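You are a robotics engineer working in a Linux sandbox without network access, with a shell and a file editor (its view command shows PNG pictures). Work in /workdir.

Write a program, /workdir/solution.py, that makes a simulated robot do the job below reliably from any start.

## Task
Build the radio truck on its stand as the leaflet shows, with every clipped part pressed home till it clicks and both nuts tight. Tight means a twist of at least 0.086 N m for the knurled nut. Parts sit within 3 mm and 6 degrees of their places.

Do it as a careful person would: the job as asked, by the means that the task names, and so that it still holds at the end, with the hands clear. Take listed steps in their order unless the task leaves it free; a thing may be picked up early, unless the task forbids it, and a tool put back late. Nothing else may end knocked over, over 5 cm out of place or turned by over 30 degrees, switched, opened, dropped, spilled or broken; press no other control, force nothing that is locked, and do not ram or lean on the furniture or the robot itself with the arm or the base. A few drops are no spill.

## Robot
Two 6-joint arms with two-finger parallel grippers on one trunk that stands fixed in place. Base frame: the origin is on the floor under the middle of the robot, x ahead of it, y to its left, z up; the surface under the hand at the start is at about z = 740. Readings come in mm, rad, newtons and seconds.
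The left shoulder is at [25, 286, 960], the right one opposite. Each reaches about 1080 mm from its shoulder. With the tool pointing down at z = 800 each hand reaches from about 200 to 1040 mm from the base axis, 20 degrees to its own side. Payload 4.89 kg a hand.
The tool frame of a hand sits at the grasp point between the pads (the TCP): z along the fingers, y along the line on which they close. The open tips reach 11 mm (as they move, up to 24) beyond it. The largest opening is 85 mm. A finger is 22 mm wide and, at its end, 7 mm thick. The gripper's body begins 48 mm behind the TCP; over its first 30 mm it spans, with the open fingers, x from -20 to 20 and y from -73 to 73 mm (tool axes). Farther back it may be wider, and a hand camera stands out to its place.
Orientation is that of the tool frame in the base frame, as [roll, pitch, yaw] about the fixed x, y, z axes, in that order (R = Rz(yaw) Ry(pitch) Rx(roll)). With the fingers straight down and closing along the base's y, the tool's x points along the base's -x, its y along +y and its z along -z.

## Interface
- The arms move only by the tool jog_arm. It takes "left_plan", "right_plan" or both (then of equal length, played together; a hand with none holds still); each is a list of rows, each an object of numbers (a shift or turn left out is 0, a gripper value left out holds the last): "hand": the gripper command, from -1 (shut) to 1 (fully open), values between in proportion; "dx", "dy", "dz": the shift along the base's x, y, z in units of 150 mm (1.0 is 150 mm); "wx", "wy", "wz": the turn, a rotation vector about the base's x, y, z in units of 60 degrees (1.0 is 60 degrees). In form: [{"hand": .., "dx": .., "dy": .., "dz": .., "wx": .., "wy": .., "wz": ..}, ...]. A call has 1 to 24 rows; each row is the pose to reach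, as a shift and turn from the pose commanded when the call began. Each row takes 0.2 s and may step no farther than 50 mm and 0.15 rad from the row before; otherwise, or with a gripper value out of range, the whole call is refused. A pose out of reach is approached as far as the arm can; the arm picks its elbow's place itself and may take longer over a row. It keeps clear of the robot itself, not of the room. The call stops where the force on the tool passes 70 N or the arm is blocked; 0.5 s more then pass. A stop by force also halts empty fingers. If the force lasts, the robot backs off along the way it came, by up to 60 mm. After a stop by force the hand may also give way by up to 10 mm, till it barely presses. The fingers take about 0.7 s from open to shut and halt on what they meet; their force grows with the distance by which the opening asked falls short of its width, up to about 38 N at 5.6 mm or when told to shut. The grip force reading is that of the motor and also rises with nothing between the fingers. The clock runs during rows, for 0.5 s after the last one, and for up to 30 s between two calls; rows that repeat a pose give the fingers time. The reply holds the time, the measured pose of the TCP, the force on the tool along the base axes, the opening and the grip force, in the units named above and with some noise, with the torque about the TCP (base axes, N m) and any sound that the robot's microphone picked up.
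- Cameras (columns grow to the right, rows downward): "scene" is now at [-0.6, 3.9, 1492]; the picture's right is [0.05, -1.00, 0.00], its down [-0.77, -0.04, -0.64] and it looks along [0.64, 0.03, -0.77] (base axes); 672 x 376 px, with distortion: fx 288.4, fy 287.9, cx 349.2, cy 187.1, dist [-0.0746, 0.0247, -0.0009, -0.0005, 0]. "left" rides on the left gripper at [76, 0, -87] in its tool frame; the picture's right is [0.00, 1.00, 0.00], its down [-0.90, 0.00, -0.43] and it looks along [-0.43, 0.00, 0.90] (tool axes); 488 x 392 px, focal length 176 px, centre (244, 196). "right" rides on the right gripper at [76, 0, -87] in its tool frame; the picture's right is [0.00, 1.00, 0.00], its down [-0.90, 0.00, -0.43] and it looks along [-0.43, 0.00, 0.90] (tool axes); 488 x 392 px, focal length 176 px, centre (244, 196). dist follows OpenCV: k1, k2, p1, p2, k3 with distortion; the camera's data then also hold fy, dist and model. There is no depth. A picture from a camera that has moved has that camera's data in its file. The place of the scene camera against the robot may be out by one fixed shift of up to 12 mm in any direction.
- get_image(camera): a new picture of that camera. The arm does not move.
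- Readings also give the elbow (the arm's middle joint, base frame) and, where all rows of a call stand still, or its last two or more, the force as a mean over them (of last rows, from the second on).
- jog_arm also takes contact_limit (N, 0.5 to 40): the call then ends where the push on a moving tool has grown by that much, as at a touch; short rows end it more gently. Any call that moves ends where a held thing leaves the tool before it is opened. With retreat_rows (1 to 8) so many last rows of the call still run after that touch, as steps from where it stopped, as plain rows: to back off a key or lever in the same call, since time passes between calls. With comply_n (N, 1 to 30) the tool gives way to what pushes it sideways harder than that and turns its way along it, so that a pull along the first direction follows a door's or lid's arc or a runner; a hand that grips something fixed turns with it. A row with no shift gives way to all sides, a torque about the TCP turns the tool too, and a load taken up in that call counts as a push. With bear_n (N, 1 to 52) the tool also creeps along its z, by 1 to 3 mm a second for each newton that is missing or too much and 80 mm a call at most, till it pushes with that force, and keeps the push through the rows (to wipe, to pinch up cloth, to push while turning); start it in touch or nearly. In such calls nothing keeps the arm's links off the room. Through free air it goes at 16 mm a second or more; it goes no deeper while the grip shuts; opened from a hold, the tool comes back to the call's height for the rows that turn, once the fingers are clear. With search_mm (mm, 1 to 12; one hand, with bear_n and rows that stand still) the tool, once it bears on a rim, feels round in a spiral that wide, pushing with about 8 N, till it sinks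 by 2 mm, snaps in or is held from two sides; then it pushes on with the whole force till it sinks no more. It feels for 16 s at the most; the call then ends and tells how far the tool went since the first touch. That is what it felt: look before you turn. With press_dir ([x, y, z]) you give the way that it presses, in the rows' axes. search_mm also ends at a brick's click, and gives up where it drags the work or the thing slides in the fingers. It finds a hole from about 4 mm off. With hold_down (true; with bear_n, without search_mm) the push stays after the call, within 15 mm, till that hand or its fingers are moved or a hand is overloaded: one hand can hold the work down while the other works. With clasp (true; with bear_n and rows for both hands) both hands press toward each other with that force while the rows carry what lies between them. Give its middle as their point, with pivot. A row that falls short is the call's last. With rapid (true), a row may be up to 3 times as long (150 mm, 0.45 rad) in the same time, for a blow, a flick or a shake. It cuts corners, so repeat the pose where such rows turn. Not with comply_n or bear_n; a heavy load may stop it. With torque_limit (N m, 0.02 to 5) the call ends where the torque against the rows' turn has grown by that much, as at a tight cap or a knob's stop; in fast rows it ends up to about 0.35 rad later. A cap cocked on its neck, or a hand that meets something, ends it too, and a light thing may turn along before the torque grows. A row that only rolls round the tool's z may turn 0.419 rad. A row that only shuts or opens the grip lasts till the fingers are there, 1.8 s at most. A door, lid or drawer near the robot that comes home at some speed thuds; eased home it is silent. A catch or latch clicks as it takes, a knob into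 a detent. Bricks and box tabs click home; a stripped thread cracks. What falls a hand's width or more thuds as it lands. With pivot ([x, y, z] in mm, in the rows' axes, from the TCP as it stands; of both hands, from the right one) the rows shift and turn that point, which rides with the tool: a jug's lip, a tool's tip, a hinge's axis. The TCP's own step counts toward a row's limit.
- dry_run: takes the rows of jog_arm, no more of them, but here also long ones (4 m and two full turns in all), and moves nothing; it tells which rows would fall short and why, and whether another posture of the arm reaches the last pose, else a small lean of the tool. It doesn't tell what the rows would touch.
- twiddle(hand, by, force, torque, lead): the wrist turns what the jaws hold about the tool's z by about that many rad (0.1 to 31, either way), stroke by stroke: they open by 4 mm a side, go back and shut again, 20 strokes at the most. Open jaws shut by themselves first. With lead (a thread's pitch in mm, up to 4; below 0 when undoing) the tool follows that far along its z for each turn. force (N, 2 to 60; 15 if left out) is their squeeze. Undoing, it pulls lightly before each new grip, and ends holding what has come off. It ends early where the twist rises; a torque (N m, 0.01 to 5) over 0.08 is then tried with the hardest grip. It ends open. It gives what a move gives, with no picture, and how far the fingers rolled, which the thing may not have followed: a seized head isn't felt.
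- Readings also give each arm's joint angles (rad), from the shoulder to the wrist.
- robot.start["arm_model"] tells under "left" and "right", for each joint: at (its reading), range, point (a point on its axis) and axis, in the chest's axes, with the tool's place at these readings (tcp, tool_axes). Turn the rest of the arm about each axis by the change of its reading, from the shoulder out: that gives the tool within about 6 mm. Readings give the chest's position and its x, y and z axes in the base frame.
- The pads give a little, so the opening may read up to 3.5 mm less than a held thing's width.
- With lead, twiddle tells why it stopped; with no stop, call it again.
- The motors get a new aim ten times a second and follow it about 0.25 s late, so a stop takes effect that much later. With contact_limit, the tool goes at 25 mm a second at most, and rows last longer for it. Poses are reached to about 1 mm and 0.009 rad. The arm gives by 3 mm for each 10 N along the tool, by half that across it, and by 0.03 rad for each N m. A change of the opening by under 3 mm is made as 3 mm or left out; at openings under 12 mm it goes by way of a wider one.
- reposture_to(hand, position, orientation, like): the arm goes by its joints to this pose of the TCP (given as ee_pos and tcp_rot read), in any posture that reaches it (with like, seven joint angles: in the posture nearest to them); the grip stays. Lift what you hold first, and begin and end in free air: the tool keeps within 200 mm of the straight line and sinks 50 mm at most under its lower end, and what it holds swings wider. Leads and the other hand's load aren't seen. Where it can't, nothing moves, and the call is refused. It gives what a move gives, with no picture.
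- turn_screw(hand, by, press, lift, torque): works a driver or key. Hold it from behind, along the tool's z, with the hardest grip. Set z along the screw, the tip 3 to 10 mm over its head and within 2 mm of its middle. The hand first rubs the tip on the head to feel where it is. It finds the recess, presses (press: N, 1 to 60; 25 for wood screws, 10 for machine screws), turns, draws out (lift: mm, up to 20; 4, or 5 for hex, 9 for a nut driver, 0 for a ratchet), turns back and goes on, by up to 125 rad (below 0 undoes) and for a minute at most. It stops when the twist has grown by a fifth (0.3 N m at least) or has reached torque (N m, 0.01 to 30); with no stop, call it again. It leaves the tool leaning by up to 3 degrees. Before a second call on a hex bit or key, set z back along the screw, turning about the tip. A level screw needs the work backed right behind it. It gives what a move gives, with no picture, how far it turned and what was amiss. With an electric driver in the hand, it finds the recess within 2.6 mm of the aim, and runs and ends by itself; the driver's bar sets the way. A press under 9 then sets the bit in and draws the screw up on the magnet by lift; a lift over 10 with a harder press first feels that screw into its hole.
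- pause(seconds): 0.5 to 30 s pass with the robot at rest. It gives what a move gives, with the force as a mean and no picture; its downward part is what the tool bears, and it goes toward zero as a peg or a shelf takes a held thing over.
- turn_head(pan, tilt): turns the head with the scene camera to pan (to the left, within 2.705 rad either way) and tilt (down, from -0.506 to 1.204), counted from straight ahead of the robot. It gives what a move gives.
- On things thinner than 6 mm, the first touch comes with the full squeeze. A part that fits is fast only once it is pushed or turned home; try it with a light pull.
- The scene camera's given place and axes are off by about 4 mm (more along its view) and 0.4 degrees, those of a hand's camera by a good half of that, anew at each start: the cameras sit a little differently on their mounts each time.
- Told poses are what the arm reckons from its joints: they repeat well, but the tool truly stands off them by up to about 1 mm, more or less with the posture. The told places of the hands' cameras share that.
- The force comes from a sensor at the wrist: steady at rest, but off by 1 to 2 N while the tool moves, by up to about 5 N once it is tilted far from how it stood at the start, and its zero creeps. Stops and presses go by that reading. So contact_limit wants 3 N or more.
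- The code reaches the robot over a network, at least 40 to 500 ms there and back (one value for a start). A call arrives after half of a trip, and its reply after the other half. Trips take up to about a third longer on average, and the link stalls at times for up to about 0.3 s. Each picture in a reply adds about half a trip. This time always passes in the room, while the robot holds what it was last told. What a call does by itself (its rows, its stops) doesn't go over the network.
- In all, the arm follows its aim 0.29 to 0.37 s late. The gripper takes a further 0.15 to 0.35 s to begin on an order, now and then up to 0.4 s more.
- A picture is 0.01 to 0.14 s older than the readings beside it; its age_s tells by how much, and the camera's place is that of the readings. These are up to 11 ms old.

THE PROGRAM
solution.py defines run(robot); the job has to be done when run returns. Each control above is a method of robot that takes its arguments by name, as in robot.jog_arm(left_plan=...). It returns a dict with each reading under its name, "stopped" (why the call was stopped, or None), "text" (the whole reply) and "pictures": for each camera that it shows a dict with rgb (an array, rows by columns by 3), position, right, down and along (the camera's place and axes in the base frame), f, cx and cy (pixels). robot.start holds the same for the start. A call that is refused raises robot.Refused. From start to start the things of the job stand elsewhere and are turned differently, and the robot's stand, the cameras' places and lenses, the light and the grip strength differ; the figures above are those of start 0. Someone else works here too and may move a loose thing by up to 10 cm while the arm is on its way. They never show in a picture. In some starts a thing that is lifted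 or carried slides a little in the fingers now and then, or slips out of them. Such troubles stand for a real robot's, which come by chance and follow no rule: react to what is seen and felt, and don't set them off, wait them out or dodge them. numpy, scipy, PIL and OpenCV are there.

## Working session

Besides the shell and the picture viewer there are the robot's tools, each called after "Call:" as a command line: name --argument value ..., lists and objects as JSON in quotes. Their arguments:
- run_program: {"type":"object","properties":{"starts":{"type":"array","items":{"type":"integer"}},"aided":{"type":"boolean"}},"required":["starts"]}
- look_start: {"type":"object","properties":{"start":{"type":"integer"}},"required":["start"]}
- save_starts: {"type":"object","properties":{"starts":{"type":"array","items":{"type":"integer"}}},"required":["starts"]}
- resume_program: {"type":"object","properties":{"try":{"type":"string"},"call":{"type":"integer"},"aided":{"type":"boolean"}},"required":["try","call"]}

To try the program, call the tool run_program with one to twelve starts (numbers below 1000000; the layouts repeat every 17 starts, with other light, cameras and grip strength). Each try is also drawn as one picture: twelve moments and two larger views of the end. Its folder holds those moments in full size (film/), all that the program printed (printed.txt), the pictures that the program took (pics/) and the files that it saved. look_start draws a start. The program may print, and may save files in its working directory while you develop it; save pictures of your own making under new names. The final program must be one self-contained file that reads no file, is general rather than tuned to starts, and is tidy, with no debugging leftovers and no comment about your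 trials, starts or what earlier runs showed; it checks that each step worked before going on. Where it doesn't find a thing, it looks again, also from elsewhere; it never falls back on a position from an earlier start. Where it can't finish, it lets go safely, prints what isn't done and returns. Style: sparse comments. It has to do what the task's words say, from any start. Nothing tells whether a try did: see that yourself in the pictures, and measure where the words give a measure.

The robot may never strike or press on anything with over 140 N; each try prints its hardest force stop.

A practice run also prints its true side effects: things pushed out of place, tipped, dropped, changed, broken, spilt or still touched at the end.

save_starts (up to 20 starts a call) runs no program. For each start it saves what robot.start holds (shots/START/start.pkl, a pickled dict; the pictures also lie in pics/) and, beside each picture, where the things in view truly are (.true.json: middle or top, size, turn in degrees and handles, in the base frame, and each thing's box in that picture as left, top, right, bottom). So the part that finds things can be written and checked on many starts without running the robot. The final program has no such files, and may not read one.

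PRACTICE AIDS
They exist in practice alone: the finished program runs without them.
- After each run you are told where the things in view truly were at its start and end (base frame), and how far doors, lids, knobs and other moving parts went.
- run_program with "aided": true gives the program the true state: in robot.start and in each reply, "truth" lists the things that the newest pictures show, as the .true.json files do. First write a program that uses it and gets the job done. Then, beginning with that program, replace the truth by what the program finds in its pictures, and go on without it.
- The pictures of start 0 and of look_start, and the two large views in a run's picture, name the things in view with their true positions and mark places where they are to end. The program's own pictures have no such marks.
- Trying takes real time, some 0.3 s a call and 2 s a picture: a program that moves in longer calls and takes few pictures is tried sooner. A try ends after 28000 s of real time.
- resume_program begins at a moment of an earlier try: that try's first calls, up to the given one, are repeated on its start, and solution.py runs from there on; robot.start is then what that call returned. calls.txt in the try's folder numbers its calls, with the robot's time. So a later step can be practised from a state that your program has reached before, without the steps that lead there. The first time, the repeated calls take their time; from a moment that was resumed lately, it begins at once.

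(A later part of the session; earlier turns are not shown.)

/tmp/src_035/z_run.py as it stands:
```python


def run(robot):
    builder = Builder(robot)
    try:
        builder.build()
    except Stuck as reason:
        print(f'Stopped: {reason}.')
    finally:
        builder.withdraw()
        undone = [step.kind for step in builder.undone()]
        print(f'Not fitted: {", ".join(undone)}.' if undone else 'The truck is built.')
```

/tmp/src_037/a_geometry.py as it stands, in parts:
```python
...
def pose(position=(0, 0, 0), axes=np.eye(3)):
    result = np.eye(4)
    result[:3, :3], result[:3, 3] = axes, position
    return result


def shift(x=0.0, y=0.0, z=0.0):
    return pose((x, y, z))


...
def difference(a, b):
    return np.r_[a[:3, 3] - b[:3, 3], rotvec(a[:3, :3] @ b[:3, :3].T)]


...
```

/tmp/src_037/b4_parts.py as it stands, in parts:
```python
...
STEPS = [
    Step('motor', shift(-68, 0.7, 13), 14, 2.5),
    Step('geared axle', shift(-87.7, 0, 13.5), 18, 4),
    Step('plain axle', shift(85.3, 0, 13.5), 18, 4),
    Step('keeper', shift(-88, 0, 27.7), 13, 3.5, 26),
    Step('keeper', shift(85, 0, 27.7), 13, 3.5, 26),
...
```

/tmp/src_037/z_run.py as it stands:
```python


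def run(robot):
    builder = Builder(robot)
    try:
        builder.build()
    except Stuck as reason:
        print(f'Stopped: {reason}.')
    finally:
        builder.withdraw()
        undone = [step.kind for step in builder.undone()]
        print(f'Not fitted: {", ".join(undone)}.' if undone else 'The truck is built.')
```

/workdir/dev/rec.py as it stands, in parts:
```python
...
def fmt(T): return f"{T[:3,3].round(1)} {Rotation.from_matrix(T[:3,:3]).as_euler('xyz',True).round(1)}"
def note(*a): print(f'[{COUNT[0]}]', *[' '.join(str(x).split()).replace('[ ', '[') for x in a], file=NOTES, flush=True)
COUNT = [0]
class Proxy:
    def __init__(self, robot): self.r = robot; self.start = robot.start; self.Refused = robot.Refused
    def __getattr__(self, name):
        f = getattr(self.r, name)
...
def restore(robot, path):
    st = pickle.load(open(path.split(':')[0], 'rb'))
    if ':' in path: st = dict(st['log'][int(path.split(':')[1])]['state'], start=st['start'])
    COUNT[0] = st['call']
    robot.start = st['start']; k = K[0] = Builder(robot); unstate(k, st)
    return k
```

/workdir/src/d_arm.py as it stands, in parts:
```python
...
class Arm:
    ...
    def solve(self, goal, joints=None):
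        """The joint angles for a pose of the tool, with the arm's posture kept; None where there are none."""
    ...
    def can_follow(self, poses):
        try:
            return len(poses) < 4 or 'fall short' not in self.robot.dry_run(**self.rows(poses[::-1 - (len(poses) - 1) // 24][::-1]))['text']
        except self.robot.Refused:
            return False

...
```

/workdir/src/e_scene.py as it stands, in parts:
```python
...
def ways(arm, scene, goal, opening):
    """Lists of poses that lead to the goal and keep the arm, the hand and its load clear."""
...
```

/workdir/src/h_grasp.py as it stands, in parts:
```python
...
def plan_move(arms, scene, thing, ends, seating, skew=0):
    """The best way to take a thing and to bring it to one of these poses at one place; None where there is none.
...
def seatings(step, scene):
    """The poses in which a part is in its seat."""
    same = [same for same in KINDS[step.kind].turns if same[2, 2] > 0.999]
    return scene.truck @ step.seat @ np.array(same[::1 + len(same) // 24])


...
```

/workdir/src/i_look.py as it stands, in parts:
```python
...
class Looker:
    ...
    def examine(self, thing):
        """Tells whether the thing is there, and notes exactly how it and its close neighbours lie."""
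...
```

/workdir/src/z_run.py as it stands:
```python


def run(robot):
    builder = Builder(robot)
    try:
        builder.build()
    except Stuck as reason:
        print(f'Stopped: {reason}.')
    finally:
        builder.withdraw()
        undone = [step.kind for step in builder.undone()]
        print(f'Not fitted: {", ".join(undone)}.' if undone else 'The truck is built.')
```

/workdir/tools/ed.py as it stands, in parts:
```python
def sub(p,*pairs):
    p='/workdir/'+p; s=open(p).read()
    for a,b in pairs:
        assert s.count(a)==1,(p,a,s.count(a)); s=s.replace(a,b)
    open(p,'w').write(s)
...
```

```bash
cd /workdir; cat src/i_look.py dev/rec.py dev/full.py dev/res.py dev/dry.py tools/build.py tools/s.sh tools/n.sh
```

```text
# ---------------------------------------------------------------- looking

MOST_SURVEYS = 16


class Looker:
    def __init__(self, robot):
        self.sounds = set()
        self.arms = [Arm(robot, 'left', self.sounds), Arm(robot, 'right', self.sounds)]
        self.scene, self.surveys = None, 0

    def other(self, arm):
        return self.arms[arm is self.arms[0]]

    def park(self, arm):
        if distance(arm.aim, arm.parking) > 5:
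            self.go(arm, arm.parking, WIDEST)

    def travel(self, arm, goal, opening=None):
        self.park(self.other(arm))
        self.go(arm, goal, opening, 2)

    def go(self, arm, goal, opening=None, rest=0):
        clear = itertools.islice(ways(arm, self.scene, goal, arm.opening if opening is None else opening), 12)
        way = next(filter(arm.can_follow, clear), None)
        if way is None or arm.follow(way, opening, rest) or distance(arm.tool, goal) > 40:
            arm.balked.append(goal)
            raise Trouble(f'the {arm.name} arm has no clear way' if way is None else f'the {arm.name} arm was stopped on its way')

    def can_stand(self, arm, tool):
        return not arm.shuns(tool) and clearance(gripper(85), tool, self.scene.obstacles()) > 12 and arm_clearance(arm, tool, self.scene) > 5

    def look_from(self, arm, tool):
        self.travel(arm, tool, WIDEST)
        return arm.look()

    def tour(self, arm, stations):
        """A view from the first pose of each station at which the arm can stand."""
        tools = [next((tool for tool in station if self.can_stand(arm, tool)), None) for station in stations]
        return [self.look_from(arm, tool) for tool in tools if tool is not None]

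    def find_truck(self):
        chassis = SOLIDS['chassis']
        table = 740.0
        grid = np.stack(np.meshgrid(np.arange(300, 950, 3.0), np.arange(-450, 450, 3.0), [table - TABLE]), -1)[:, :, 0]
        for x, y in ((480, 200), (400, 170), (560, 260)):
            for arm in self.arms:
                arm.move(at_height(arm.aim, table + 310), WIDEST)
                arm.move(upright((x, y * arm.side, table + 310)), rest=1)
            views = [arm.look() for arm in self.arms]
            places = [search(chassis, GREY, [EZ], point, views, lambda _: table - TABLE + chassis.low[2], 2000, 0)[0][1]
                      for point in blobs(GREY, grid, views, 60, 5)]
            scores = [np.subtract(*agreement(chassis, place, views)) for place in places]
            if max(scores, default=0) > 0.5:
                place = places[np.argmax(scores)]
                return place if place[0, 1] > 0 else place @ turn(EZ, 180)
        raise Trouble('the chassis is not to be seen')

    def round_truck(self, arm):
        stations = ((-140, 20, 180), (-85, 28, 165), (-30, 0, 260), (25, 15, 185), (80, 28, 165), (135, 0, 200))
        return self.tour(arm, [[viewpoint(self.scene.truck[:3, 3], arm.side * (yaw - less * np.sign(yaw)), tilt, height + more)
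                                for more in (0, 60) for less in (0, 15, 30)] for yaw, tilt, height in stations])

    def over_bench(self, arm, varied, wide):
        stations = []
        for row, y in enumerate((-245, -95, 55, 205)[1 - wide:]):
            for x in (90, 245, 400, 555)[:3 + wide][::1 - 2 * (row % 2)]:
                dx, dy, yaw = RANDOM.uniform(-50, 50, 3) * varied
                stations.append([pose(apply(self.scene.room, np.array([share * dx - arm.side * x, y + share * dy, height]))) @
                                 turn(EX, lean * arm.side) @ turn(EZ, share * yaw) @ DOWN
                                 for height in (165, 210) for share in (1, 0) for lean in (0, 10, 20)])
        return self.tour(arm, stations)

    def calibrate(self, arm, views):
        """Views of the chassis from all round place both it and the camera on its mount."""
        def best_of(guesses, reaches):
            fits = []
            for place, mount in guesses:
                arm.mount[:] = (*mount, 0, 0, 0)
                place = pose((*place[:2, 3], self.scene.table - TABLE), levelled(place)[:3, :3])
                fit = refine(SOLIDS['chassis'], place, views, (9, 9, 0.7, 0.001, 0.001, 0.1), reaches + (4, 3, 3, 2, 2, 2, 1.5), calibrate=True)
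                fits.append((fit, arm.mount.copy()))
            return max(fits, key=lambda entry: entry[0].support)

        rough, mount = best_of([(self.scene.truck @ turn(EZ, yaw), (0, 0, z)) for yaw in (0, -2.5, 2.5) for z in (0, -6, 6)], (9, 9, 7, 6, 5))
        rough, mount = best_of([(rough.place @ turn(EZ, yaw), mount[:3]) for yaw in (0, 180)], (7, 5))
        best, arm.mount[:] = best_of([(rough.place, mount[:3] + change) for change in itertools.product((0, -2.5, 2.5), (0, -2.5, 2.5), (0, -4, 4))], (5,))
        self.scene.set_up(best.place)
        note('calibrated', arm.name, fmt(best.place), round(best.support, 2), arm.mount * [1, 1, 1, 57, 57, 57])

    def follow_truck(self, views):
        """Finds the truck again, should its stand have been shifted."""
        scene, assembly = self.scene, self.scene.assembly()
        best = Fit(scene.truck, 0, 0)
        for x, y in sorted(itertools.product(range(-48, 49, 12), repeat=2), key=np.linalg.norm):
            if best.support < 0.42:
                fit = refine(assembly, scene.truck @ shift(x, y), views[::2], (9, 9, 0.3, 0.001, 0.001, 0.05), (9, 7, 5, 3, 2, 1.5))
                best = max(best, fit, key=lambda fit: fit.support)
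        note('followed truck', difference(best.place, scene.truck) * [1, 1, 1, 57, 57, 57], round(best.support, 2))
        if best.support > 0.35:
            scene.truck = best.place
            scene.board = levelled(best.place) if distance(best.place, scene.board) > 3 else scene.board

    def survey(self, wide=False):
        scene, views, first = self.scene, [], not self.surveys
        if self.surveys > MOST_SURVEYS:
            raise Stuck('parts go missing again and again')
        for arm in self.arms[::-1]:
            near = self.round_truck(arm)
            if first:
                self.calibrate(arm, near)
            elif not views:
                self.follow_truck(near)
            views += near + self.over_bench(arm, not first, wide)
        if first:
            scene.room = scene.board = levelled(refine(FIXTURES, scene.board, views, (0.3, 0.3, 0.1, 0.001, 0.001, 0.01), screens=scene.built()).place)
            find_leaflet(scene, views)
        take_stock(scene, views, 0 if first else 1 + wide)
        self.surveys, scene.stale = self.surveys + 1, False
        note('SURVEY', views[0].index, views[-1].index, [(t.kind, apply(inverse(self.scene.room), t.middle).round().astype(int).tolist()) for t in self.scene.loose])

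    def viewpoints(self, arm, thing):
        """Up to three poses that show a thing from close by and from well apart."""
        yaws, tilts, asides, mores = np.array(list(itertools.product(range(-180, 180, 15), (22, 10, 0), (0, -15, 15, -30, 30), (0, 45, 90)))).T
        tools = [viewpoint(thing.middle, yaw, tilt, 135 + 0.6 * thing.solid.radius + more, aside) for yaw, tilt, aside, more in zip(yaws, tilts, asides, mores)]
        eyes = np.array([apply(tool, CAMERA[:3, 3]) for tool in tools])
        sights, screens = unit(eyes - thing.middle), self.scene.round_about(thing)
        costs = 0.5 * (22 - tilts) + 0.4 * abs(asides) + 0.4 * mores + 0.05 * abs(yaws + 20 * arm.side) + RANDOM.uniform(0, 3, len(tools))
        marks = apply(thing.place, thing.solid.skin[0][:40])

        @functools.cache
        def hindrance(index):
            if not self.can_stand(arm, tools[index]):
                return np.inf
            hidden = [solid.cast(apply(inverse(place), eyes[index]), (marks - eyes[index]) @ place[:3, :3])[0] < 0.98 for solid, place in screens]
            return 60 * np.any(hidden, axis=0).mean()

        chosen, apart = [], np.full(len(tools), 60.0)
        for _ in range(3):
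            possible = (index for index in np.argsort(costs - apart) if apart[index] > 15 and np.isfinite(hindrance(index)))
            best = min(itertools.islice(possible, 20), key=lambda index: costs[index] - apart[index] + hindrance(index), default=None)
            if best is not None:
                chosen.append(tools[best])
                apart = np.minimum(apart, np.degrees(np.arccos((sights @ sights[best]).clip(-1, 1))))
        chosen.sort(key=lambda tool: arm.solve(tool)[5])
        return chosen if arm.joints[5] < 0 else chosen[::-1]

    def close_views(self, thing):
        for arm in sorted(self.arms, key=lambda arm: arm.side * (self.scene.truck[1, 3] - thing.middle[1])):
            if len(tools := self.viewpoints(arm, thing)) > 1:
                return [self.look_from(arm, tool) for tool in tools]
        return []

    def examine(self, thing):
        """Tells whether the thing is there, and notes exactly how it and its close neighbours lie."""
        scene = self.scene
        if not thing.examined:
            views = self.close_views(thing)
            found = views and identify(thing, scene, views)
            note('examine', thing.kind, [v.index for v in views], *([fmt(inverse(scene.room) @ found.place), f's{found.support:.2f} m{found.match:.2f}', 'moved', round(np.linalg.norm(thing.middle - Thing(thing.kind, found.place).middle), 1)] if found else []))
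            if found and convincing(thing, found, scene):
                thing.move_to(found.place)
                thing.examined = True
                for other in scene.loose:
                    if not other.examined and gap(thing.solid, thing.place, other.solid, other.place, 45) < 45:
                        if convincing(other, found := identify(other, scene, views), scene):
                            other.move_to(found.place)
            else:
                scene.mistaken.append(thing)
                scene.loose.remove(thing)
        return thing.examined

    def locate(self, kind):
        for attempt in range(6):
            if attempt:
                self.survey(wide=attempt > 1)
            things = [thing for thing in self.scene.loose if thing.kind == kind]
            if things and self.examine(best := max(things, key=lambda thing: round(uprightness(thing), 1) + 0.01 * thing.examined)):
                return best
        raise Stuck(f'the {kind} is not to be found')

import warnings; warnings.simplefilter('ignore', UserWarning)
import pickle, time, traceback, os, json, copy
np.set_printoptions(precision=1, suppress=True, linewidth=170)
LOG = []
NOTES = open('notes.txt', 'w')
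def fmt(T): return f"{T[:3,3].round(1)} {Rotation.from_matrix(T[:3,:3]).as_euler('xyz',True).round(1)}"
def note(*a): print(f'[{COUNT[0]}]', *[' '.join(str(x).split()).replace('[ ', '[') for x in a], file=NOTES, flush=True)
COUNT = [0]
class Proxy:
    def __init__(self, robot): self.r = robot; self.start = robot.start; self.Refused = robot.Refused
    def __getattr__(self, name):
        f = getattr(self.r, name)
        def call(**kw):
            reply = f(**kw); COUNT[0] += 1; self.last = reply
            extra = {k: v for k, v in kw.items() if not k.endswith('_plan') and k not in ('camera', 'press_dir', 'hand')}
            lines = [l for l in reply['text'].split('\n') if l and not l.startswith(('left', 'right', 'time', 'chest', 'head', 'stopped', 'truth', 'hardest press', 'stops so far'))]
            if name == 'get_image': lines = [l for l in lines if 'heard' in l]
            why = (reply['stopped'] or '').replace('the force on the tool changed by as much as was asked','').split('; the comm')[0][:200]
            if why.startswith('stopped in row') and why.endswith('hand): '): why = ''
            if why or lines: note('   >', name, extra, why, '|', ' '.join(lines)[:300])
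            return reply
        return call
_plain_look = Arm.look
def _look(self):
    view = _plain_look(self); reply = self.robot.last
    view.index = len(LOG)
    pic = dict(reply['pictures'][self.name]); pic['rgb'] = cv2.imencode('.png', np.asarray(pic['rgb']))[1]
    LOG.append(dict(hand=self.name, pic=pic, tool=self.tool, opening=self.opening, truth=reply.get('truth'), joints=self.joints, call=COUNT[0], state=state(K[0]) if K[0].scene else None))
    return view
Arm.look = _look
K = [None]
def _t(t): return (t.kind, t.place.copy(), t.examined, t.turns)
def _u(t): x = Thing(t[0], t[1]); x.examined = t[2]; x.turns = t[3] if len(t) > 3 else x.turns; return x
def state(k):
    sc = k.scene
    return dict(call=COUNT[0], truck=sc.truck, room=sc.room, board=sc.board, fallen=set(sc.fallen), table=sc.table, walls=sc.walls.pieces, loose=[_t(t) for t in sc.loose], fitted=[_t(t) for t in sc.fitted.values()], steps=[STEPS.index(s) for s in sc.fitted], mistaken=[_t(t) for t in sc.mistaken],
                arms=[{f: copy.copy(getattr(a, f)) for f in ('mount', 'aim', 'tool', 'joints', 'opening')} for a in k.arms], loads=[a.load and (_t(a.load.thing), a.load.held, a.load.width) for a in k.arms])
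def unstate(k, st):
    sc = k.scene = Scene(st['truck']); sc.room, sc.table, sc.walls = st['room'], st['table'], Solid(st['walls'], 40)
    sc.board, sc.fallen = st.get('board', st['room']), st.get('fallen', set())
    sc.loose, sc.fitted, sc.mistaken = ([_u(t) for t in st[key]] for key in ('loose', 'fitted', 'mistaken'))
    sc.fitted = dict(zip([STEPS[i] for i in st.get('steps', range(19))], sc.fitted)); k.surveys = 1
    for a, f, l in zip(k.arms, st['arms'], st['loads']): a.__dict__.update(f); a.load = l and Load(_u(l[0]), l[1], l[2])
def dump(k):
    pickle.dump(dict(log=LOG, mount={a.name: a.mount for a in k.arms}, start={key: v for key, v in k.arms[0].robot.start.items() if key != 'pictures'}), open('log.pkl', 'wb'))
def checkpoint(k, name):
    st = dict(state(k), start={key: v for key, v in k.arms[0].robot.start.items() if key != 'pictures'})
    pickle.dump(st, open(f'cp_{name}.pkl', 'wb')); note('======== checkpoint', name, STEPS[name].kind if name in range(len(STEPS)) else '', f'cpu {time.process_time():.0f}')
def restore(robot, path):
    st = pickle.load(open(path.split(':')[0], 'rb'))
    if ':' in path: st = dict(st['log'][int(path.split(':')[1])]['state'], start=st['start'])
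    COUNT[0] = st['call']
    robot.start = st['start']; k = K[0] = Builder(robot); unstate(k, st)
    return k
def go(k):
    try: k.build()
    except Exception: note('!! END', traceback.format_exc()[-900:])
    try: k.withdraw()
    except Exception: note('!! END', traceback.format_exc()[-900:])
    finally: print('undone', [s.kind for s in k.undone()]); note('DONE', [s.kind for s in k.undone()], f'cpu {time.process_time():.0f}'); dump(k)
def run(robot):
    K[0] = Builder(Proxy(robot)); go(K[0])
def run(robot):
    k = restore(Proxy(robot), open('/tmp/resume.txt').read().split()[0])
    exec(open('/tmp/resume.txt').read().split('\n', 1)[1])
    go(k)
_follow = Arm.follow
def follow(self, poses, opening=None, rest=0, **options):
    if len(poses) > 3:
        pick = poses[::-1][::-(-len(poses) // 24)][::-1]
        steps = [difference(p, self.aim) / np.repeat((150, np.pi / 3), 3) for p in pick]
        rows = [dict(zip(('dx', 'dy', 'dz', 'wx', 'wy', 'wz'), step.tolist())) for step in steps]
        try:
            r = self.robot.r.dry_run(**{f'{self.name}_plan': rows})
            note('DRY', self.name, len(poses), fmt(self.aim), '->', fmt(poses[-1]), {k: v for k, v in r.items() if k not in ('text', 'truth', 'pictures') and not k.startswith(('left', 'right', 'chest', 'head'))}, [l for l in r['text'].split('\n') if not l.startswith(('truth', 'left_', 'right_', 'chest', 'head'))])
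        except Exception as e: note('DRY refused', e)
    out = _follow(self, poses, opening, rest, **options)
    if distance(self.tool, poses[-1]) > 10: note('SHORT', fmt(self.tool), self.joints.round(2).tolist(), self.solve(poses[-1]), [l for l in self.robot.last['text'].split('\n') if not l.startswith(('truth', 'left_', 'right_', 'chest', 'head'))])
    return out
Arm.follow = follow
def run(robot):
    k = restore(Proxy(robot), '/workdir/runs/035_start110/cp_4.pkl')
    sc = k.scene; arm = k.arms[1]
    th = [t for t in sc.loose if t.kind == 'keeper'][0]
    plan = plan_put_down([arm], sc, th)
    note(fmt(plan.grasp.tool), plan.cost)
    for i in range(3):
        try:
            k.pick(th, plan); k.put_down(arm, plan.end); break
        except Trouble as t:
            note('trouble', t)
            if arm.load: break
import sys,glob
parts=[open(f).read() for f in sorted(glob.glob('/workdir/src/[a-y]*.py'))]
if len(sys.argv)>1: parts+=[open('/workdir/dev/rec.py').read()]+[open(f'/workdir/dev/{n}.py').read() for n in sys.argv[1:]]
else: parts.append(open('/workdir/src/z_run.py').read())
open('/workdir/solution.py','w').write(''.join(parts))
compile(''.join(parts),'solution.py','exec')
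#!/bin/bash
# summary of a batch: s.sh RUNNO
for d in /workdir/runs/$1_*; do echo "== ${d##*/} $(tail -1 $d/calls.txt | cut -d' ' -f1-3) $(grep -h 'DONE' $d/notes.txt | cut -c1-120) rolled $(grep -h '] rolled' $d/notes.txt | cut -d' ' -f3 | xargs) surveys $(grep -c SURVEY $d/notes.txt)"; grep -E "!!|\] fast|off aim|heard.*(pop|crack|thud)" $d/notes.txt | cut -c1-${W:-130} | head -${N:-14}; done
#!/bin/bash
# compact notes: n.sh RUN [from-checkpoint [to]]
f=$(ls -d /workdir/runs/$1*)/notes.txt
awk -v a="${2:--1}" -v b="${3:-99}" 'BEGIN{c=-1} /======== checkpoint/{c=$4} c>=a&&c<=b' $f | grep -v "  borne" | cut -c1-${W:-200}
```

```bash
cd /workdir; grep -n "no clear way" runs/038_*/notes.txt | awk -F: '{print $1}' | uniq -c; grep -v "> dry_run" runs/038_start120/notes.txt | grep -n -B12 -A6 "no clear way" | head -80 | cut -c1-220; grep -n "dry_run" runs/038_start120/calls.txt | head -3; sed -n 236,256p runs/038_start120/calls.txt | cut -c1-300
```

```text
      2 runs/038_start110/notes.txt
      4 runs/038_start114/notes.txt
      8 runs/038_start118/notes.txt
      4 runs/038_start119/notes.txt
     21 runs/038_start120/notes.txt
     19 runs/038_start121/notes.txt
      2 runs/038_start122/notes.txt
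     31 runs/038_start123/notes.txt
     31 runs/038_start124/notes.txt
      8 runs/038_start125/notes.txt
      4 runs/038_start126/notes.txt
     12 runs/038_start128/notes.txt
7-[109] examine motor [32, 33, 34] [-374.1 -102.1 -14.9] [0. -0. 48.6] s0.67 m0.63 moved 0.6
8-[109] -- mount motor left [5. 0. 17.4] [180. 0. 180.] 42 6.0
9-[112] hover 35 [0.1 -0.5 -0. 0. -0. -0.1] s0.67 l83 [0.7 0. ]
10-[115] gripped 41.6 42 [-0.4 0. 0.2] [0. -0.2 0.3]
11-[119] held 36 motor [0. 0. 0.1 0.2 0. 0.3] s0.64 l101 [0.7 0.9] first 0.00
12-[119] truck [-0.1 -0.1 -0.1 0. -0. -0. ] s0.66 l521
13-[121] touch [0.6 -0.5 0.5] [-0.1 -0.7 0.8]
14-[122] borne [0.7 -0.5 0.5] [-0.7 -0.2 4.9]
15-[126] seated motor 37 [0.2 0.4 0.3 -0.1 0.6 0.2] s0.67 l90 set()
16-[126] ======== checkpoint 1 geared axle cpu 64
17-[135] examine receiver [38, 39, 40] [-25.6 -88.3 -18.9] [-0. -0. 175.] s0.83 m0.85 moved 0.8
18-[135] -- lay open receiver left [0. 0. 23.8] [180. 0. 180.] 16 1.4
19:[147] !! TROUBLE the left arm has no clear way
20-[148] -- lay open receiver right [0. 0. 23.8] [180. 0. 0.] 16 1.6
21-[153] hover 41 [0.3 -0.2 -0. 0. 0. -0.2] s0.82 l92 [0.9 0.1]
22-[156] gripped 16.0 16 [0.3 -0. -0.6] [0.3 0.2 0.7]
23-[160] held 42 receiver [-0.2 0. 1.2 -0.1 1.8 0.2] s0.60 l89 [0.4 0. ] first 0.00
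24-[162] put [240. -66. -18.8] [0. 0. -90.] [-0.1 0. -0.1] [-0.3 0. 0.6]
25-[175] examine stopper [43, 44, 45] [-116.8 -73.4 -19.8] [-0. -0. -18.4] s0.87 m0.46 moved 0.6
26-[175] -- lay open stopper left [0. 0. 21.5] [180. 0. 180.] 14 2.0
27-[178] hover 46 [0.9 -0.1 0. -0. -0. -0. ] s0.81 l22 [0.4 0. ]
28-[181] gripped 13.6 14 [0.4 -0. 0.4] [-0.2 0.1 0.2]
29-[185] held 47 stopper [0. 0. 0.4 -0. -0.5 -0. ] s0.90 l14 [0.2 0. ] first 0.00
30-[187] put [-336. -66. -20.] [0. 0. 90.] [0.1 -0.1 -0.2] [-0.1 0.1 0.7]
31-[198] examine stopper [48, 49, 50] [-141.6 41.6 -19.7] [0. 0. 179.] s0.80 m0.44 moved 1.5
32-[198] -- lay open stopper left [-2.5 0. 21.5] [180. 0. 180.] 14 3.1
33:[210] !! TROUBLE the left arm has no clear way
34-[211] -- lay open stopper right [0. 0. 21.5] [180. 0. 180.] 14 4.1
35-[216] hover 51 [0.4 -0.3 -0. 0. 0. 0. ] s0.88 l14 [0.7 0.2]
36-[219] gripped 13.6 14 [0. -0. -0.2] [-0.4 -0.1 0.8]
37-[223] held 52 stopper [-0.7 0. 0.2 0. 0.2 -0. ] s0.82 l15 [0.6 0. ] first 0.03
38-[225] put [312. -54. -20.] [-0. 0. 0.] [0.6 0.3 -0.1] [-0.7 -0.6 1.5]
39-[238] examine geared axle [53, 54, 55] [-224.6 91.7 3. ] [-0.1 0. 0.1] s0.59 m0.73 moved 1.7
40-[238] -- mount geared axle left [0. -51.6 40.1] [180. 0. 180.] 24.7 2.2
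41:[250] !! TROUBLE the left arm has no clear way
42-[250] -- mount geared axle left [0. -51.6 40.1] [180. 0. 180.] 24.7 2.2
43:[262] !! TROUBLE the left arm has no clear way
44-[262] -- mount geared axle left [0. 51.6 40.1] [180. 0. 180.] 24.7 2.3
45:[274] !! TROUBLE the left arm has no clear way
46-[274] -- mount geared axle left [0. -51.6 40.1] [180. 0. 180.] 24.7 3.6
47:[286] !! TROUBLE the left arm has no clear way
48-[286] -- mount geared axle left [0. 51.6 40.1] [180. 0. 180.] 24.7 3.6
49:[298] !! TROUBLE the left arm has no clear way
50-[298] -- mount geared axle left [0. -51.6 40.1] [180. 0. 180.] 24.7 3.8
51:[310] !! TROUBLE the left arm has no clear way
52-[310] -- mount geared axle left [0. 51.6 40.1] [180. 0. 180.] 24.7 3.8
53:[322] !! TROUBLE the left arm has no clear way
54-[322] -- mount geared axle left [0. -51.6 40.1] [180. 0. 180.] 24.7 2.2
55:[334] !! TROUBLE the left arm has no clear way
56-[334] -- mount geared axle left [0. 51.6 40.1] [180. 0. 180.] 24.7 2.3
57:[346] !! TROUBLE the left arm has no clear way
58-[346] -- mount geared axle left [0. -51.6 40.1] [180. 0. 180.] 24.7 3.6
59:[358] !! TROUBLE the left arm has no clear way
60-[358] -- mount geared axle left [0. 51.6 40.1] [180. 0. 180.] 24.7 3.6
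61:[370] !! TROUBLE the left arm has no clear way
62-[370] -- mount geared axle left [0. -51.6 40.1] [180. 0. 180.] 24.7 3.8
63:[382] !! TROUBLE the left arm has no clear way
64-[382] -- mount geared axle left [0. 51.6 40.1] [180. 0. 180.] 24.7 3.8
65:[394] !! TROUBLE the left arm has no clear way
66-[394] -- mount geared axle left [0. -51.6 40.1] [180. 0. 180.] 24.7 2.2
67:[406] !! TROUBLE the left arm has no clear way
68-[406] -- mount geared axle left [0. 51.6 40.1] [180. 0. 180.] 24.7 2.3
69:[418] !! TROUBLE the left arm has no clear way
70-[418] -- mount geared axle left [0. -51.6 40.1] [180. 0. 180.] 24.7 3.6
71:[430] !! TROUBLE the left arm has no clear way
72-[430] -- mount geared axle left [0. 51.6 40.1] [180. 0. 180.] 24.7 3.6
73:[442] !! TROUBLE the left arm has no clear way
74-[442] -- mount geared axle left [0. -51.6 40.1] [180. 0. 180.] 24.7 3.8
75:[454] !! TROUBLE the left arm has no clear way
76-[454] -- mount geared axle left [0. 51.6 40.1] [180. 0. 180.] 24.7 3.8
77:[466] !! TROUBLE the left arm has no clear way
78-[466] !! END Traceback (most recent call last): File "solution.py", line 2069, in go try: k.build() ~~~~~~~^^ File "solution.py", line 1999, in build self.fit(step) ~~~~~~~~^^^^^^ File "solution.py", line 1980, in fit
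79-[468] DONE ['geared axle', 'plain axle', 'keeper', 'keeper', 'receiver', 'servo', 'battery', 'strap', 'nut', 'nut', 'bumper', 'bumper', 'body', 'stopper', 'stopper', 'aerial', 'lamp bar', 'spoiler'] cpu 127
7:7 7.0 s dry_run
9:9 9.8 s dry_run
12:12 15.2 s dry_run
236 376.0 s dry_run
237 380.7 s jog_arm
238 380.9 s get_image
239 384.2 s dry_run
240 384.5 s dry_run
241 384.8 s dry_run
242 385.1 s dry_run
243 385.4 s dry_run
244 385.8 s dry_run
245 386.1 s dry_run
246 386.4 s dry_run
247 386.8 s dry_run
248 387.1 s dry_run
249 387.4 s dry_run
250 387.7 s dry_run
251 388.4 s dry_run
252 388.8 s dry_run
253 389.1 s dry_run
254 389.4 s dry_run
255 389.7 s dry_run
256 390.0 s dry_run
```

```bash
cd /workdir; cat tools/ed.py; PYTHONPATH=tools python - <<'E'
from ed import sub
sub('dev/rec.py', ("            if name == 'get_image': lines", "            if name == 'dry_run': lines = [l for l in reply['text'].split('\\n') if 'short' in l]\n            if name == 'get_image': lines"),
 ("' '.join(lines)[:300])", "' '.join(lines)[:600])"))
E
cat > dev/dry.py <<'E'
def run(robot):
    k = restore(Proxy(robot), '/workdir/runs/038_start120/log.pkl:55')
    sc = k.scene
    th = [t for t in sc.loose if t.kind == 'geared axle'][0]
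    k.examine(th)
    plan = plan_move(k.arms, sc, th, seatings(STEPS[1], sc), True)
    arm = plan.arm
    goal = plan.start @ plan.grasp.tool @ shift(z=-40)
    note(arm.name, fmt(arm.aim), fmt(goal), arm.joints.round(2).tolist(), arm.solve(goal).round(2).tolist(), arm.limits.round(2).tolist())
    for way in itertools.islice(ways(arm, sc, goal, plan.opening), 3):
        note(len(way), [fmt(p) for p in way[::3]])
        arm.can_follow(way)
E
python tools/build.py dry
```

```text
def sub(p,*pairs):
    p='/workdir/'+p; s=open(p).read()
    for a,b in pairs:
        assert s.count(a)==1,(p,a,s.count(a)); s=s.replace(a,b)
    open(p,'w').write(s)
def cut(p,a,b,new):
    p='/workdir/'+p; s=open(p).read(); assert s.count(a)==1,(p,a,s.count(a)); i=s.index(a); j=s.index(b,i) if b else len(s)
    open(p,'w').write(s[:i]+new+s[j:])
```

Call:
resume_program --try "038_start120" --call 238

```text
start 120: the program ran to its end; ended at 397 s after 11 calls; force stops 0; side effects: none; picture: runs/039_start120/film.png
truly, at the start (base frame, mm): geared axle middle [725.0, 215.0, 784.0], turned -90.0 degrees; plain axle middle [815.0, 314.0, 778.0], turned 109.0 degrees; battery pack middle [461.0, 206.0, 749.0], turned -16.0 degrees; battery strap middle [735.0, -126.0, 760.0], turned -53.0 degrees; truck body middle [816.0, -341.0, 783.0], turned 136.0 degrees; truck motor middle [531.0, 364.0, 766.0], turned -42.0 degrees; axle keeper middle [469.0, -25.0, 752.0], turned -46.0 degrees; axle keeper middle [597.0, 427.0, 759.0], turned -164.0 degrees; steering servo middle [466.0, 277.0, 746.0], turned -147.0 degrees; receiver middle [545.0, 16.0, 762.0], turned -95.0 degrees; knurled nut middle [458.0, 156.0, 746.0], turned 66.0 degrees; knurled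 nut middle [672.0, -309.0, 760.0], turned 179.0 degrees; bumper middle [487.0, -257.0, 748.0], turned 3.0 degrees; bumper middle [541.0, -409.0, 762.0], turned 6.0 degrees; post stopper middle [560.0, 107.0, 761.0], turned 151.0 degrees; post stopper middle [675.0, 132.0, 761.0], turned -37.0 degrees
truly, at the end (base frame, mm): geared axle middle [725.0, 215.0, 784.0], turned -90.0 degrees; plain axle middle [815.0, 314.0, 778.0], turned 109.0 degrees; battery pack middle [461.0, 206.0, 749.0], turned -16.0 degrees; battery strap middle [735.0, -126.0, 760.0], turned -54.0 degrees; truck body middle [816.0, -341.0, 783.0], turned 136.0 degrees; truck motor middle [634.0, 58.0, 794.0], turned -90.0 degrees; axle keeper middle [469.0, -25.0, 752.0], turned -46.0 degrees; axle keeper middle [597.0, 427.0, 759.0], turned -164.0 degrees; steering servo middle [466.0, 277.0, 746.0], turned -147.0 degrees; receiver middle [566.0, -249.0, 762.0], turned 180.0 degrees; knurled nut middle [458.0, 156.0, 746.0], turned 66.0 degrees; bumper middle [487.0, -257.0, 748.0], turned 3.0 degrees; bumper middle [541.0, -409.0, 762.0], turned 6.0 degrees; post stopper middle [567.0, 326.0, 761.0], turned 169.0 degrees; spoiler middle [641.0, -389.0, 771.0], turned 158.0 degrees; lamp bar middle [495.0, -149.0, 756.0], turned 99.0 degrees
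```

```bash
cd /workdir; cat runs/039_start120/notes.txt | cut -c1-900
```

```text
[246] examine geared axle [0, 1, 2] [-224.6 91.6 3.1] [-0.1 0. 0.1] s0.60 m0.72 moved 1.8
[246] left [747.9 237.3 907.4] [180. 22. 45.] [673.3 214.9 863.9] [-179.9 -0. 90.1] [-0.02, 0.72, 1.16, 1.6, 1.3, -2.41] [0.11, 0.52, 1.66, 2.18, 1.57, -1.46] [[-2.97, 2.97], [-1.66, 1.95], [0.03, 2.86], [-1.15, 4.76], [-2.97, 2.97], [-3.05, 3.05]]
[246] 7 ['[737.2 234.1 901.2] [-177.4 18.7 51.6]', '[705.3 224.5 882.6] [-175.1 8.2 70.6]', '[673.3 214.9 863.9] [-179.9 -0. 90.1]']
[247] 7 ['[737.2 234.1 901.2] [-177.4 18.7 51.6]', '[705.3 224.5 882.6] [-175.1 8.2 70.6]', '[673.3 214.9 863.9] [-179.9 -0. 90.1]']
[248] 8 ['[737.2 234.1 904.9] [-177.4 18.7 51.6]', '[705.3 224.5 897.4] [-175.1 8.2 70.6]', '[673.3 214.9 889.8] [-179.9 -0. 90.1]']
```

```bash
cd /workdir; cat > dev/dry.py <<'E'
def run(robot):
    k = restore(Proxy(robot), '/workdir/runs/038_start120/log.pkl:55')
    sc = k.scene
    th = [t for t in sc.loose if t.kind == 'geared axle'][0]
    th.examined = True
    plan = plan_move(k.arms, sc, th, seatings(STEPS[1], sc), True)
    arm = plan.arm
    goal = plan.start @ plan.grasp.tool @ shift(z=-40)
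    note(arm.name, fmt(arm.aim), fmt(goal), arm.joints.round(2).tolist(), arm.solve(goal).round(2).tolist())
    for way in itertools.islice(ways(arm, sc, goal, plan.opening), 3):
        note(len(way), [fmt(p) for p in way[::3]])
        note(arm.can_follow(way), [l for l in arm.robot.last['text'].split('\n') if not l.startswith(('truth', 'left_', 'right_'))])
E
python tools/build.py dry
```

```text
(no output)
```

Call:
resume_program --try "038_start120" --call 238

```text
start 120: the program ran to its end; ended at 383 s after 3 calls; force stops 0; side effects: none; picture: runs/040_start120/film.png
truly, at the start (base frame, mm): geared axle middle [725.0, 215.0, 784.0], turned -90.0 degrees; plain axle middle [815.0, 314.0, 778.0], turned 109.0 degrees; battery pack middle [461.0, 206.0, 749.0], turned -16.0 degrees; battery strap middle [735.0, -126.0, 760.0], turned -53.0 degrees; truck body middle [816.0, -341.0, 783.0], turned 136.0 degrees; truck motor middle [531.0, 364.0, 766.0], turned -42.0 degrees; axle keeper middle [469.0, -25.0, 752.0], turned -46.0 degrees; axle keeper middle [597.0, 427.0, 759.0], turned -164.0 degrees; steering servo middle [466.0, 277.0, 746.0], turned -147.0 degrees; receiver middle [545.0, 16.0, 762.0], turned -95.0 degrees; knurled nut middle [458.0, 156.0, 746.0], turned 66.0 degrees; knurled nut middle [672.0, -309.0, 760.0], turned 179.0 degrees; bumper middle [487.0, -257.0, 748.0], turned 3.0 degrees; bumper middle [541.0, -409.0, 762.0], turned 6.0 degrees; post stopper middle [560.0, 107.0, 761.0], turned 151.0 degrees; post stopper middle [675.0, 132.0, 761.0], turned -37.0 degrees
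truly, at the end (base frame, mm): geared axle middle [725.0, 215.0, 784.0], turned -90.0 degrees; plain axle middle [815.0, 314.0, 778.0], turned 109.0 degrees; battery pack middle [461.0, 206.0, 749.0], turned -16.0 degrees; battery strap middle [735.0, -126.0, 760.0], turned -54.0 degrees; truck body middle [816.0, -341.0, 783.0], turned 136.0 degrees; truck motor middle [634.0, 58.0, 794.0], turned -90.0 degrees; axle keeper middle [469.0, -25.0, 752.0], turned -46.0 degrees; axle keeper middle [597.0, 427.0, 759.0], turned -164.0 degrees; steering servo middle [466.0, 277.0, 746.0], turned -147.0 degrees; receiver middle [566.0, -249.0, 762.0], turned 180.0 degrees; knurled nut middle [458.0, 156.0, 746.0], turned 66.0 degrees; bumper middle [487.0, -257.0, 748.0], turned 3.0 degrees; bumper middle [541.0, -409.0, 762.0], turned 6.0 degrees; post stopper middle [567.0, 326.0, 761.0], turned 169.0 degrees; spoiler middle [641.0, -389.0, 771.0], turned 158.0 degrees; lamp bar middle [495.0, -149.0, 756.0], turned 99.0 degrees
```

```bash
cd /workdir; cat runs/040_start120/notes.txt | cut -c1-900
```

```text
[238] left [734.2 186. 907.4] [-180. 22. -75.] [778.1 214.7 862.9] [179.8 0. -91. ] [0.26, 0.74, 1.14, 1.68, 1.9, 2.13] [0.1, 0.73, 1.3, 2.02, 1.57, 1.65]
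[238] 4 ['[745.1 193.2 896.3] [179.4 16.5 -79.2]', '[778.1 214.7 862.9] [179.8 0. -91. ]']
[239] True ['every row is in reach']
[239] 4 ['[745.1 193.2 896.3] [179.4 16.5 -79.2]', '[778.1 214.7 862.9] [179.8 0. -91. ]']
[240] True ['every row is in reach']
[240] 5 ['[745.1 193.2 903. ] [179.4 16.5 -79.2]', '[778.1 214.7 889.8] [179.8 0. -91. ]']
[241] True ['every row is in reach']
```

```bash
cd /workdir; grep -n -E "^\[(23[5-9]|24[0-9]|25[0-2])\]" runs/038_start120/notes.txt | cut -c1-300; ls runs/038_start120; cat runs/038_start120/printed.txt | head -20; grep -c . runs/038_start120/calls.txt
```

```text
97:[236] > dry_run {}  | every row is in reach
98:[238] examine geared axle [53, 54, 55] [-224.6 91.7 3. ] [-0.1 0. 0.1] s0.59 m0.73 moved 1.7
99:[238] -- mount geared axle left [0. -51.6 40.1] [180. 0. 180.] 24.7 2.2
100:[250] !! TROUBLE the left arm has no clear way
101:[250] -- mount geared axle left [0. -51.6 40.1] [180. 0. 180.] 24.7 2.2
calls.txt
cp_0.pkl
cp_1.pkl
film
film.png
log.pkl
notes.txt
pics
printed.txt
solution.py
undone ['geared axle', 'plain axle', 'keeper', 'keeper', 'receiver', 'servo', 'battery', 'strap', 'nut', 'nut', 'bumper', 'bumper', 'body', 'stopper', 'stopper', 'aerial', 'lamp bar', 'spoiler']
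468
```

```bash
cd /workdir; cat > dev/dry.py <<'E'
def run(robot):
    k = restore(Proxy(robot), '/workdir/runs/038_start120/log.pkl:55')
    sc = k.scene
    arm = k.arms[0]
    goal = pose((673.3, 214.9, 863.9), Rotation.from_euler('xyz', (-179.9, 0, 90.1), degrees=True).as_matrix())
    note(arm.name, fmt(arm.aim), fmt(goal), arm.joints.round(2).tolist(), arm.solve(goal).round(2).tolist())
    for way in itertools.islice(ways(arm, sc, goal, 38), 2):
        note(len(way), [fmt(p) for p in way[::3]])
        note(arm.can_follow(way), [l for l in arm.robot.last['text'].split('\n') if not l.startswith(('truth', 'left_', 'right_'))])
    for n in (12, 18, 20, 22, 23, 24):
        note(n, arm.can_follow(way[:n]), [l for l in arm.robot.last['text'].split('\n') if not l.startswith(('truth', 'left_', 'right_'))])
    steps = np.array([difference(p, arm.aim) for p in way])
    for i in range(1, len(steps)):
        if steps[i, 3:] @ steps[i - 1, 3:] < -4: steps[i, 3:] *= 1 - 2 * np.pi / np.linalg.norm(steps[i, 3:])
    steps = steps[::-1 - (len(steps) - 1) // 24][::-1] / np.repeat((150, np.pi / 3), 3)
    r = arm.robot.dry_run(left_plan=[dict(zip(('dx', 'dy', 'dz', 'wx', 'wy', 'wz'), step.tolist())) for step in steps])
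    note('unwrapped', r['text'][:600])
E
python tools/build.py dry
```

```text
(no output)
```

Call:
resume_program --try "038_start120" --call 238

```text
start 120: the program ran to its end; ended at 383 s after 9 calls; force stops 0; side effects: none; picture: runs/041_start120/film.png
truly, at the start (base frame, mm): geared axle middle [725.0, 215.0, 784.0], turned -90.0 degrees; plain axle middle [815.0, 314.0, 778.0], turned 109.0 degrees; battery pack middle [461.0, 206.0, 749.0], turned -16.0 degrees; battery strap middle [735.0, -126.0, 760.0], turned -53.0 degrees; truck body middle [816.0, -341.0, 783.0], turned 136.0 degrees; truck motor middle [531.0, 364.0, 766.0], turned -42.0 degrees; axle keeper middle [469.0, -25.0, 752.0], turned -46.0 degrees; axle keeper middle [597.0, 427.0, 759.0], turned -164.0 degrees; steering servo middle [466.0, 277.0, 746.0], turned -147.0 degrees; receiver middle [545.0, 16.0, 762.0], turned -95.0 degrees; knurled nut middle [458.0, 156.0, 746.0], turned 66.0 degrees; knurled nut middle [672.0, -309.0, 760.0], turned 179.0 degrees; bumper middle [487.0, -257.0, 748.0], turned 3.0 degrees; bumper middle [541.0, -409.0, 762.0], turned 6.0 degrees; post stopper middle [560.0, 107.0, 761.0], turned 151.0 degrees; post stopper middle [675.0, 132.0, 761.0], turned -37.0 degrees
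truly, at the end (base frame, mm): geared axle middle [725.0, 215.0, 784.0], turned -90.0 degrees; plain axle middle [815.0, 314.0, 778.0], turned 109.0 degrees; battery pack middle [461.0, 206.0, 749.0], turned -16.0 degrees; battery strap middle [735.0, -126.0, 760.0], turned -54.0 degrees; truck body middle [816.0, -341.0, 783.0], turned 136.0 degrees; truck motor middle [634.0, 58.0, 794.0], turned -90.0 degrees; axle keeper middle [469.0, -25.0, 752.0], turned -46.0 degrees; axle keeper middle [597.0, 427.0, 759.0], turned -164.0 degrees; steering servo middle [466.0, 277.0, 746.0], turned -147.0 degrees; receiver middle [566.0, -249.0, 762.0], turned 180.0 degrees; knurled nut middle [458.0, 156.0, 746.0], turned 66.0 degrees; bumper middle [487.0, -257.0, 748.0], turned 3.0 degrees; bumper middle [541.0, -409.0, 762.0], turned 6.0 degrees; post stopper middle [567.0, 326.0, 761.0], turned 169.0 degrees; spoiler middle [641.0, -389.0, 771.0], turned 158.0 degrees; lamp bar middle [495.0, -149.0, 756.0], turned 99.0 degrees
```

```bash
cd /workdir; cat runs/041_start120/notes.txt | cut -c1-700
```

```text
[238] left [734.2 186. 907.4] [-180. 22. -75.] [673.3 214.9 863.9] [-179.9 0. 90.1] [0.26, 0.74, 1.14, 1.68, 1.9, 2.13] [0.11, 0.52, 1.66, 2.17, 1.57, -1.46]
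[238] 25 ['[731.7 187.2 905.7] [176.9 20.9 -83.3]', '[724.4 190.7 900.5] [169.8 15.5 -107.3]', '[717.1 194.1 895.2] [166.6 8.6 -130.2]', '[709.8 197.6 890. ] [166.9 1.9 -152.7]', '[702.5 201.1 884.8] [169.8 -3. -175.6]', '[695.2 204.5 879.6] [174. -5.2 161. ]', '[687.9 208. 874.3] [177.8 -4.9 137.3]', '[680.6 211.4 869.1] [-179.9 -2.7 113.7]', '[673.3 214.9 863.9] [-179.9 0. 90.1]']
[239] > dry_run {}  | left hand would fall short: row 13 (row 13: joint 6 at its end (1 is at the shoulder); short by 2.0 mm and 1.868 rad; another posture of the arm reaches the last pose)
[239] False ['left hand would fall short: row 13 (row 13: joint 6 at its end (1 is at the shoulder); short by 2.0 mm and 1.868 rad; another posture of the arm reaches the last pose)']
[239] 25 ['[731.7 187.2 905.7] [176.9 20.9 -83.3]', '[724.4 190.7 900.5] [169.8 15.5 -107.3]', '[717.1 194.1 895.2] [166.6 8.6 -130.2]', '[709.8 197.6 890. ] [166.9 1.9 -152.7]', '[702.5 201.1 884.8] [169.8 -3. -175.6]', '[695.2 204.5 879.6] [174. -5.2 161. ]', '[687.9 208. 874.3] [177.8 -4.9 137.3]', '[680.6 211.4 869.1] [-179.9 -2.7 113.7]', '[673.3 214.9 863.9] [-179.9 0. 90.1]']
[240] > dry_run {}  | left hand would fall short: row 13 (row 13: joint 6 at its end (1 is at the shoulder); short by 2.0 mm and 1.868 rad; another posture of the arm reaches the last pose)
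[240] False ['left hand would fall short: row 13 (row 13: joint 6 at its end (1 is at the shoulder); short by 2.0 mm and 1.868 rad; another posture of the arm reaches the last pose)']
[241] 12 True ['every row is in reach']
[242] 18 True ['every row is in reach']
[243] 20 True ['every row is in reach']
[244] 22 True ['every row is in reach']
[245] 23 True ['every row is in reach']
[246] > dry_run {}  | left hand would fall short: row 24 (row 24: joint 6 at its end (1 is at the shoulder); short by 1.0 mm and 2.007 rad; another posture of the arm reaches the last pose)
[246] 24 False ['left hand would fall short: row 24 (row 24: joint 6 at its end (1 is at the shoulder); short by 1.0 mm and 2.007 rad; another posture of the arm reaches the last pose)']
[247] unwrapped every row is in reach
```

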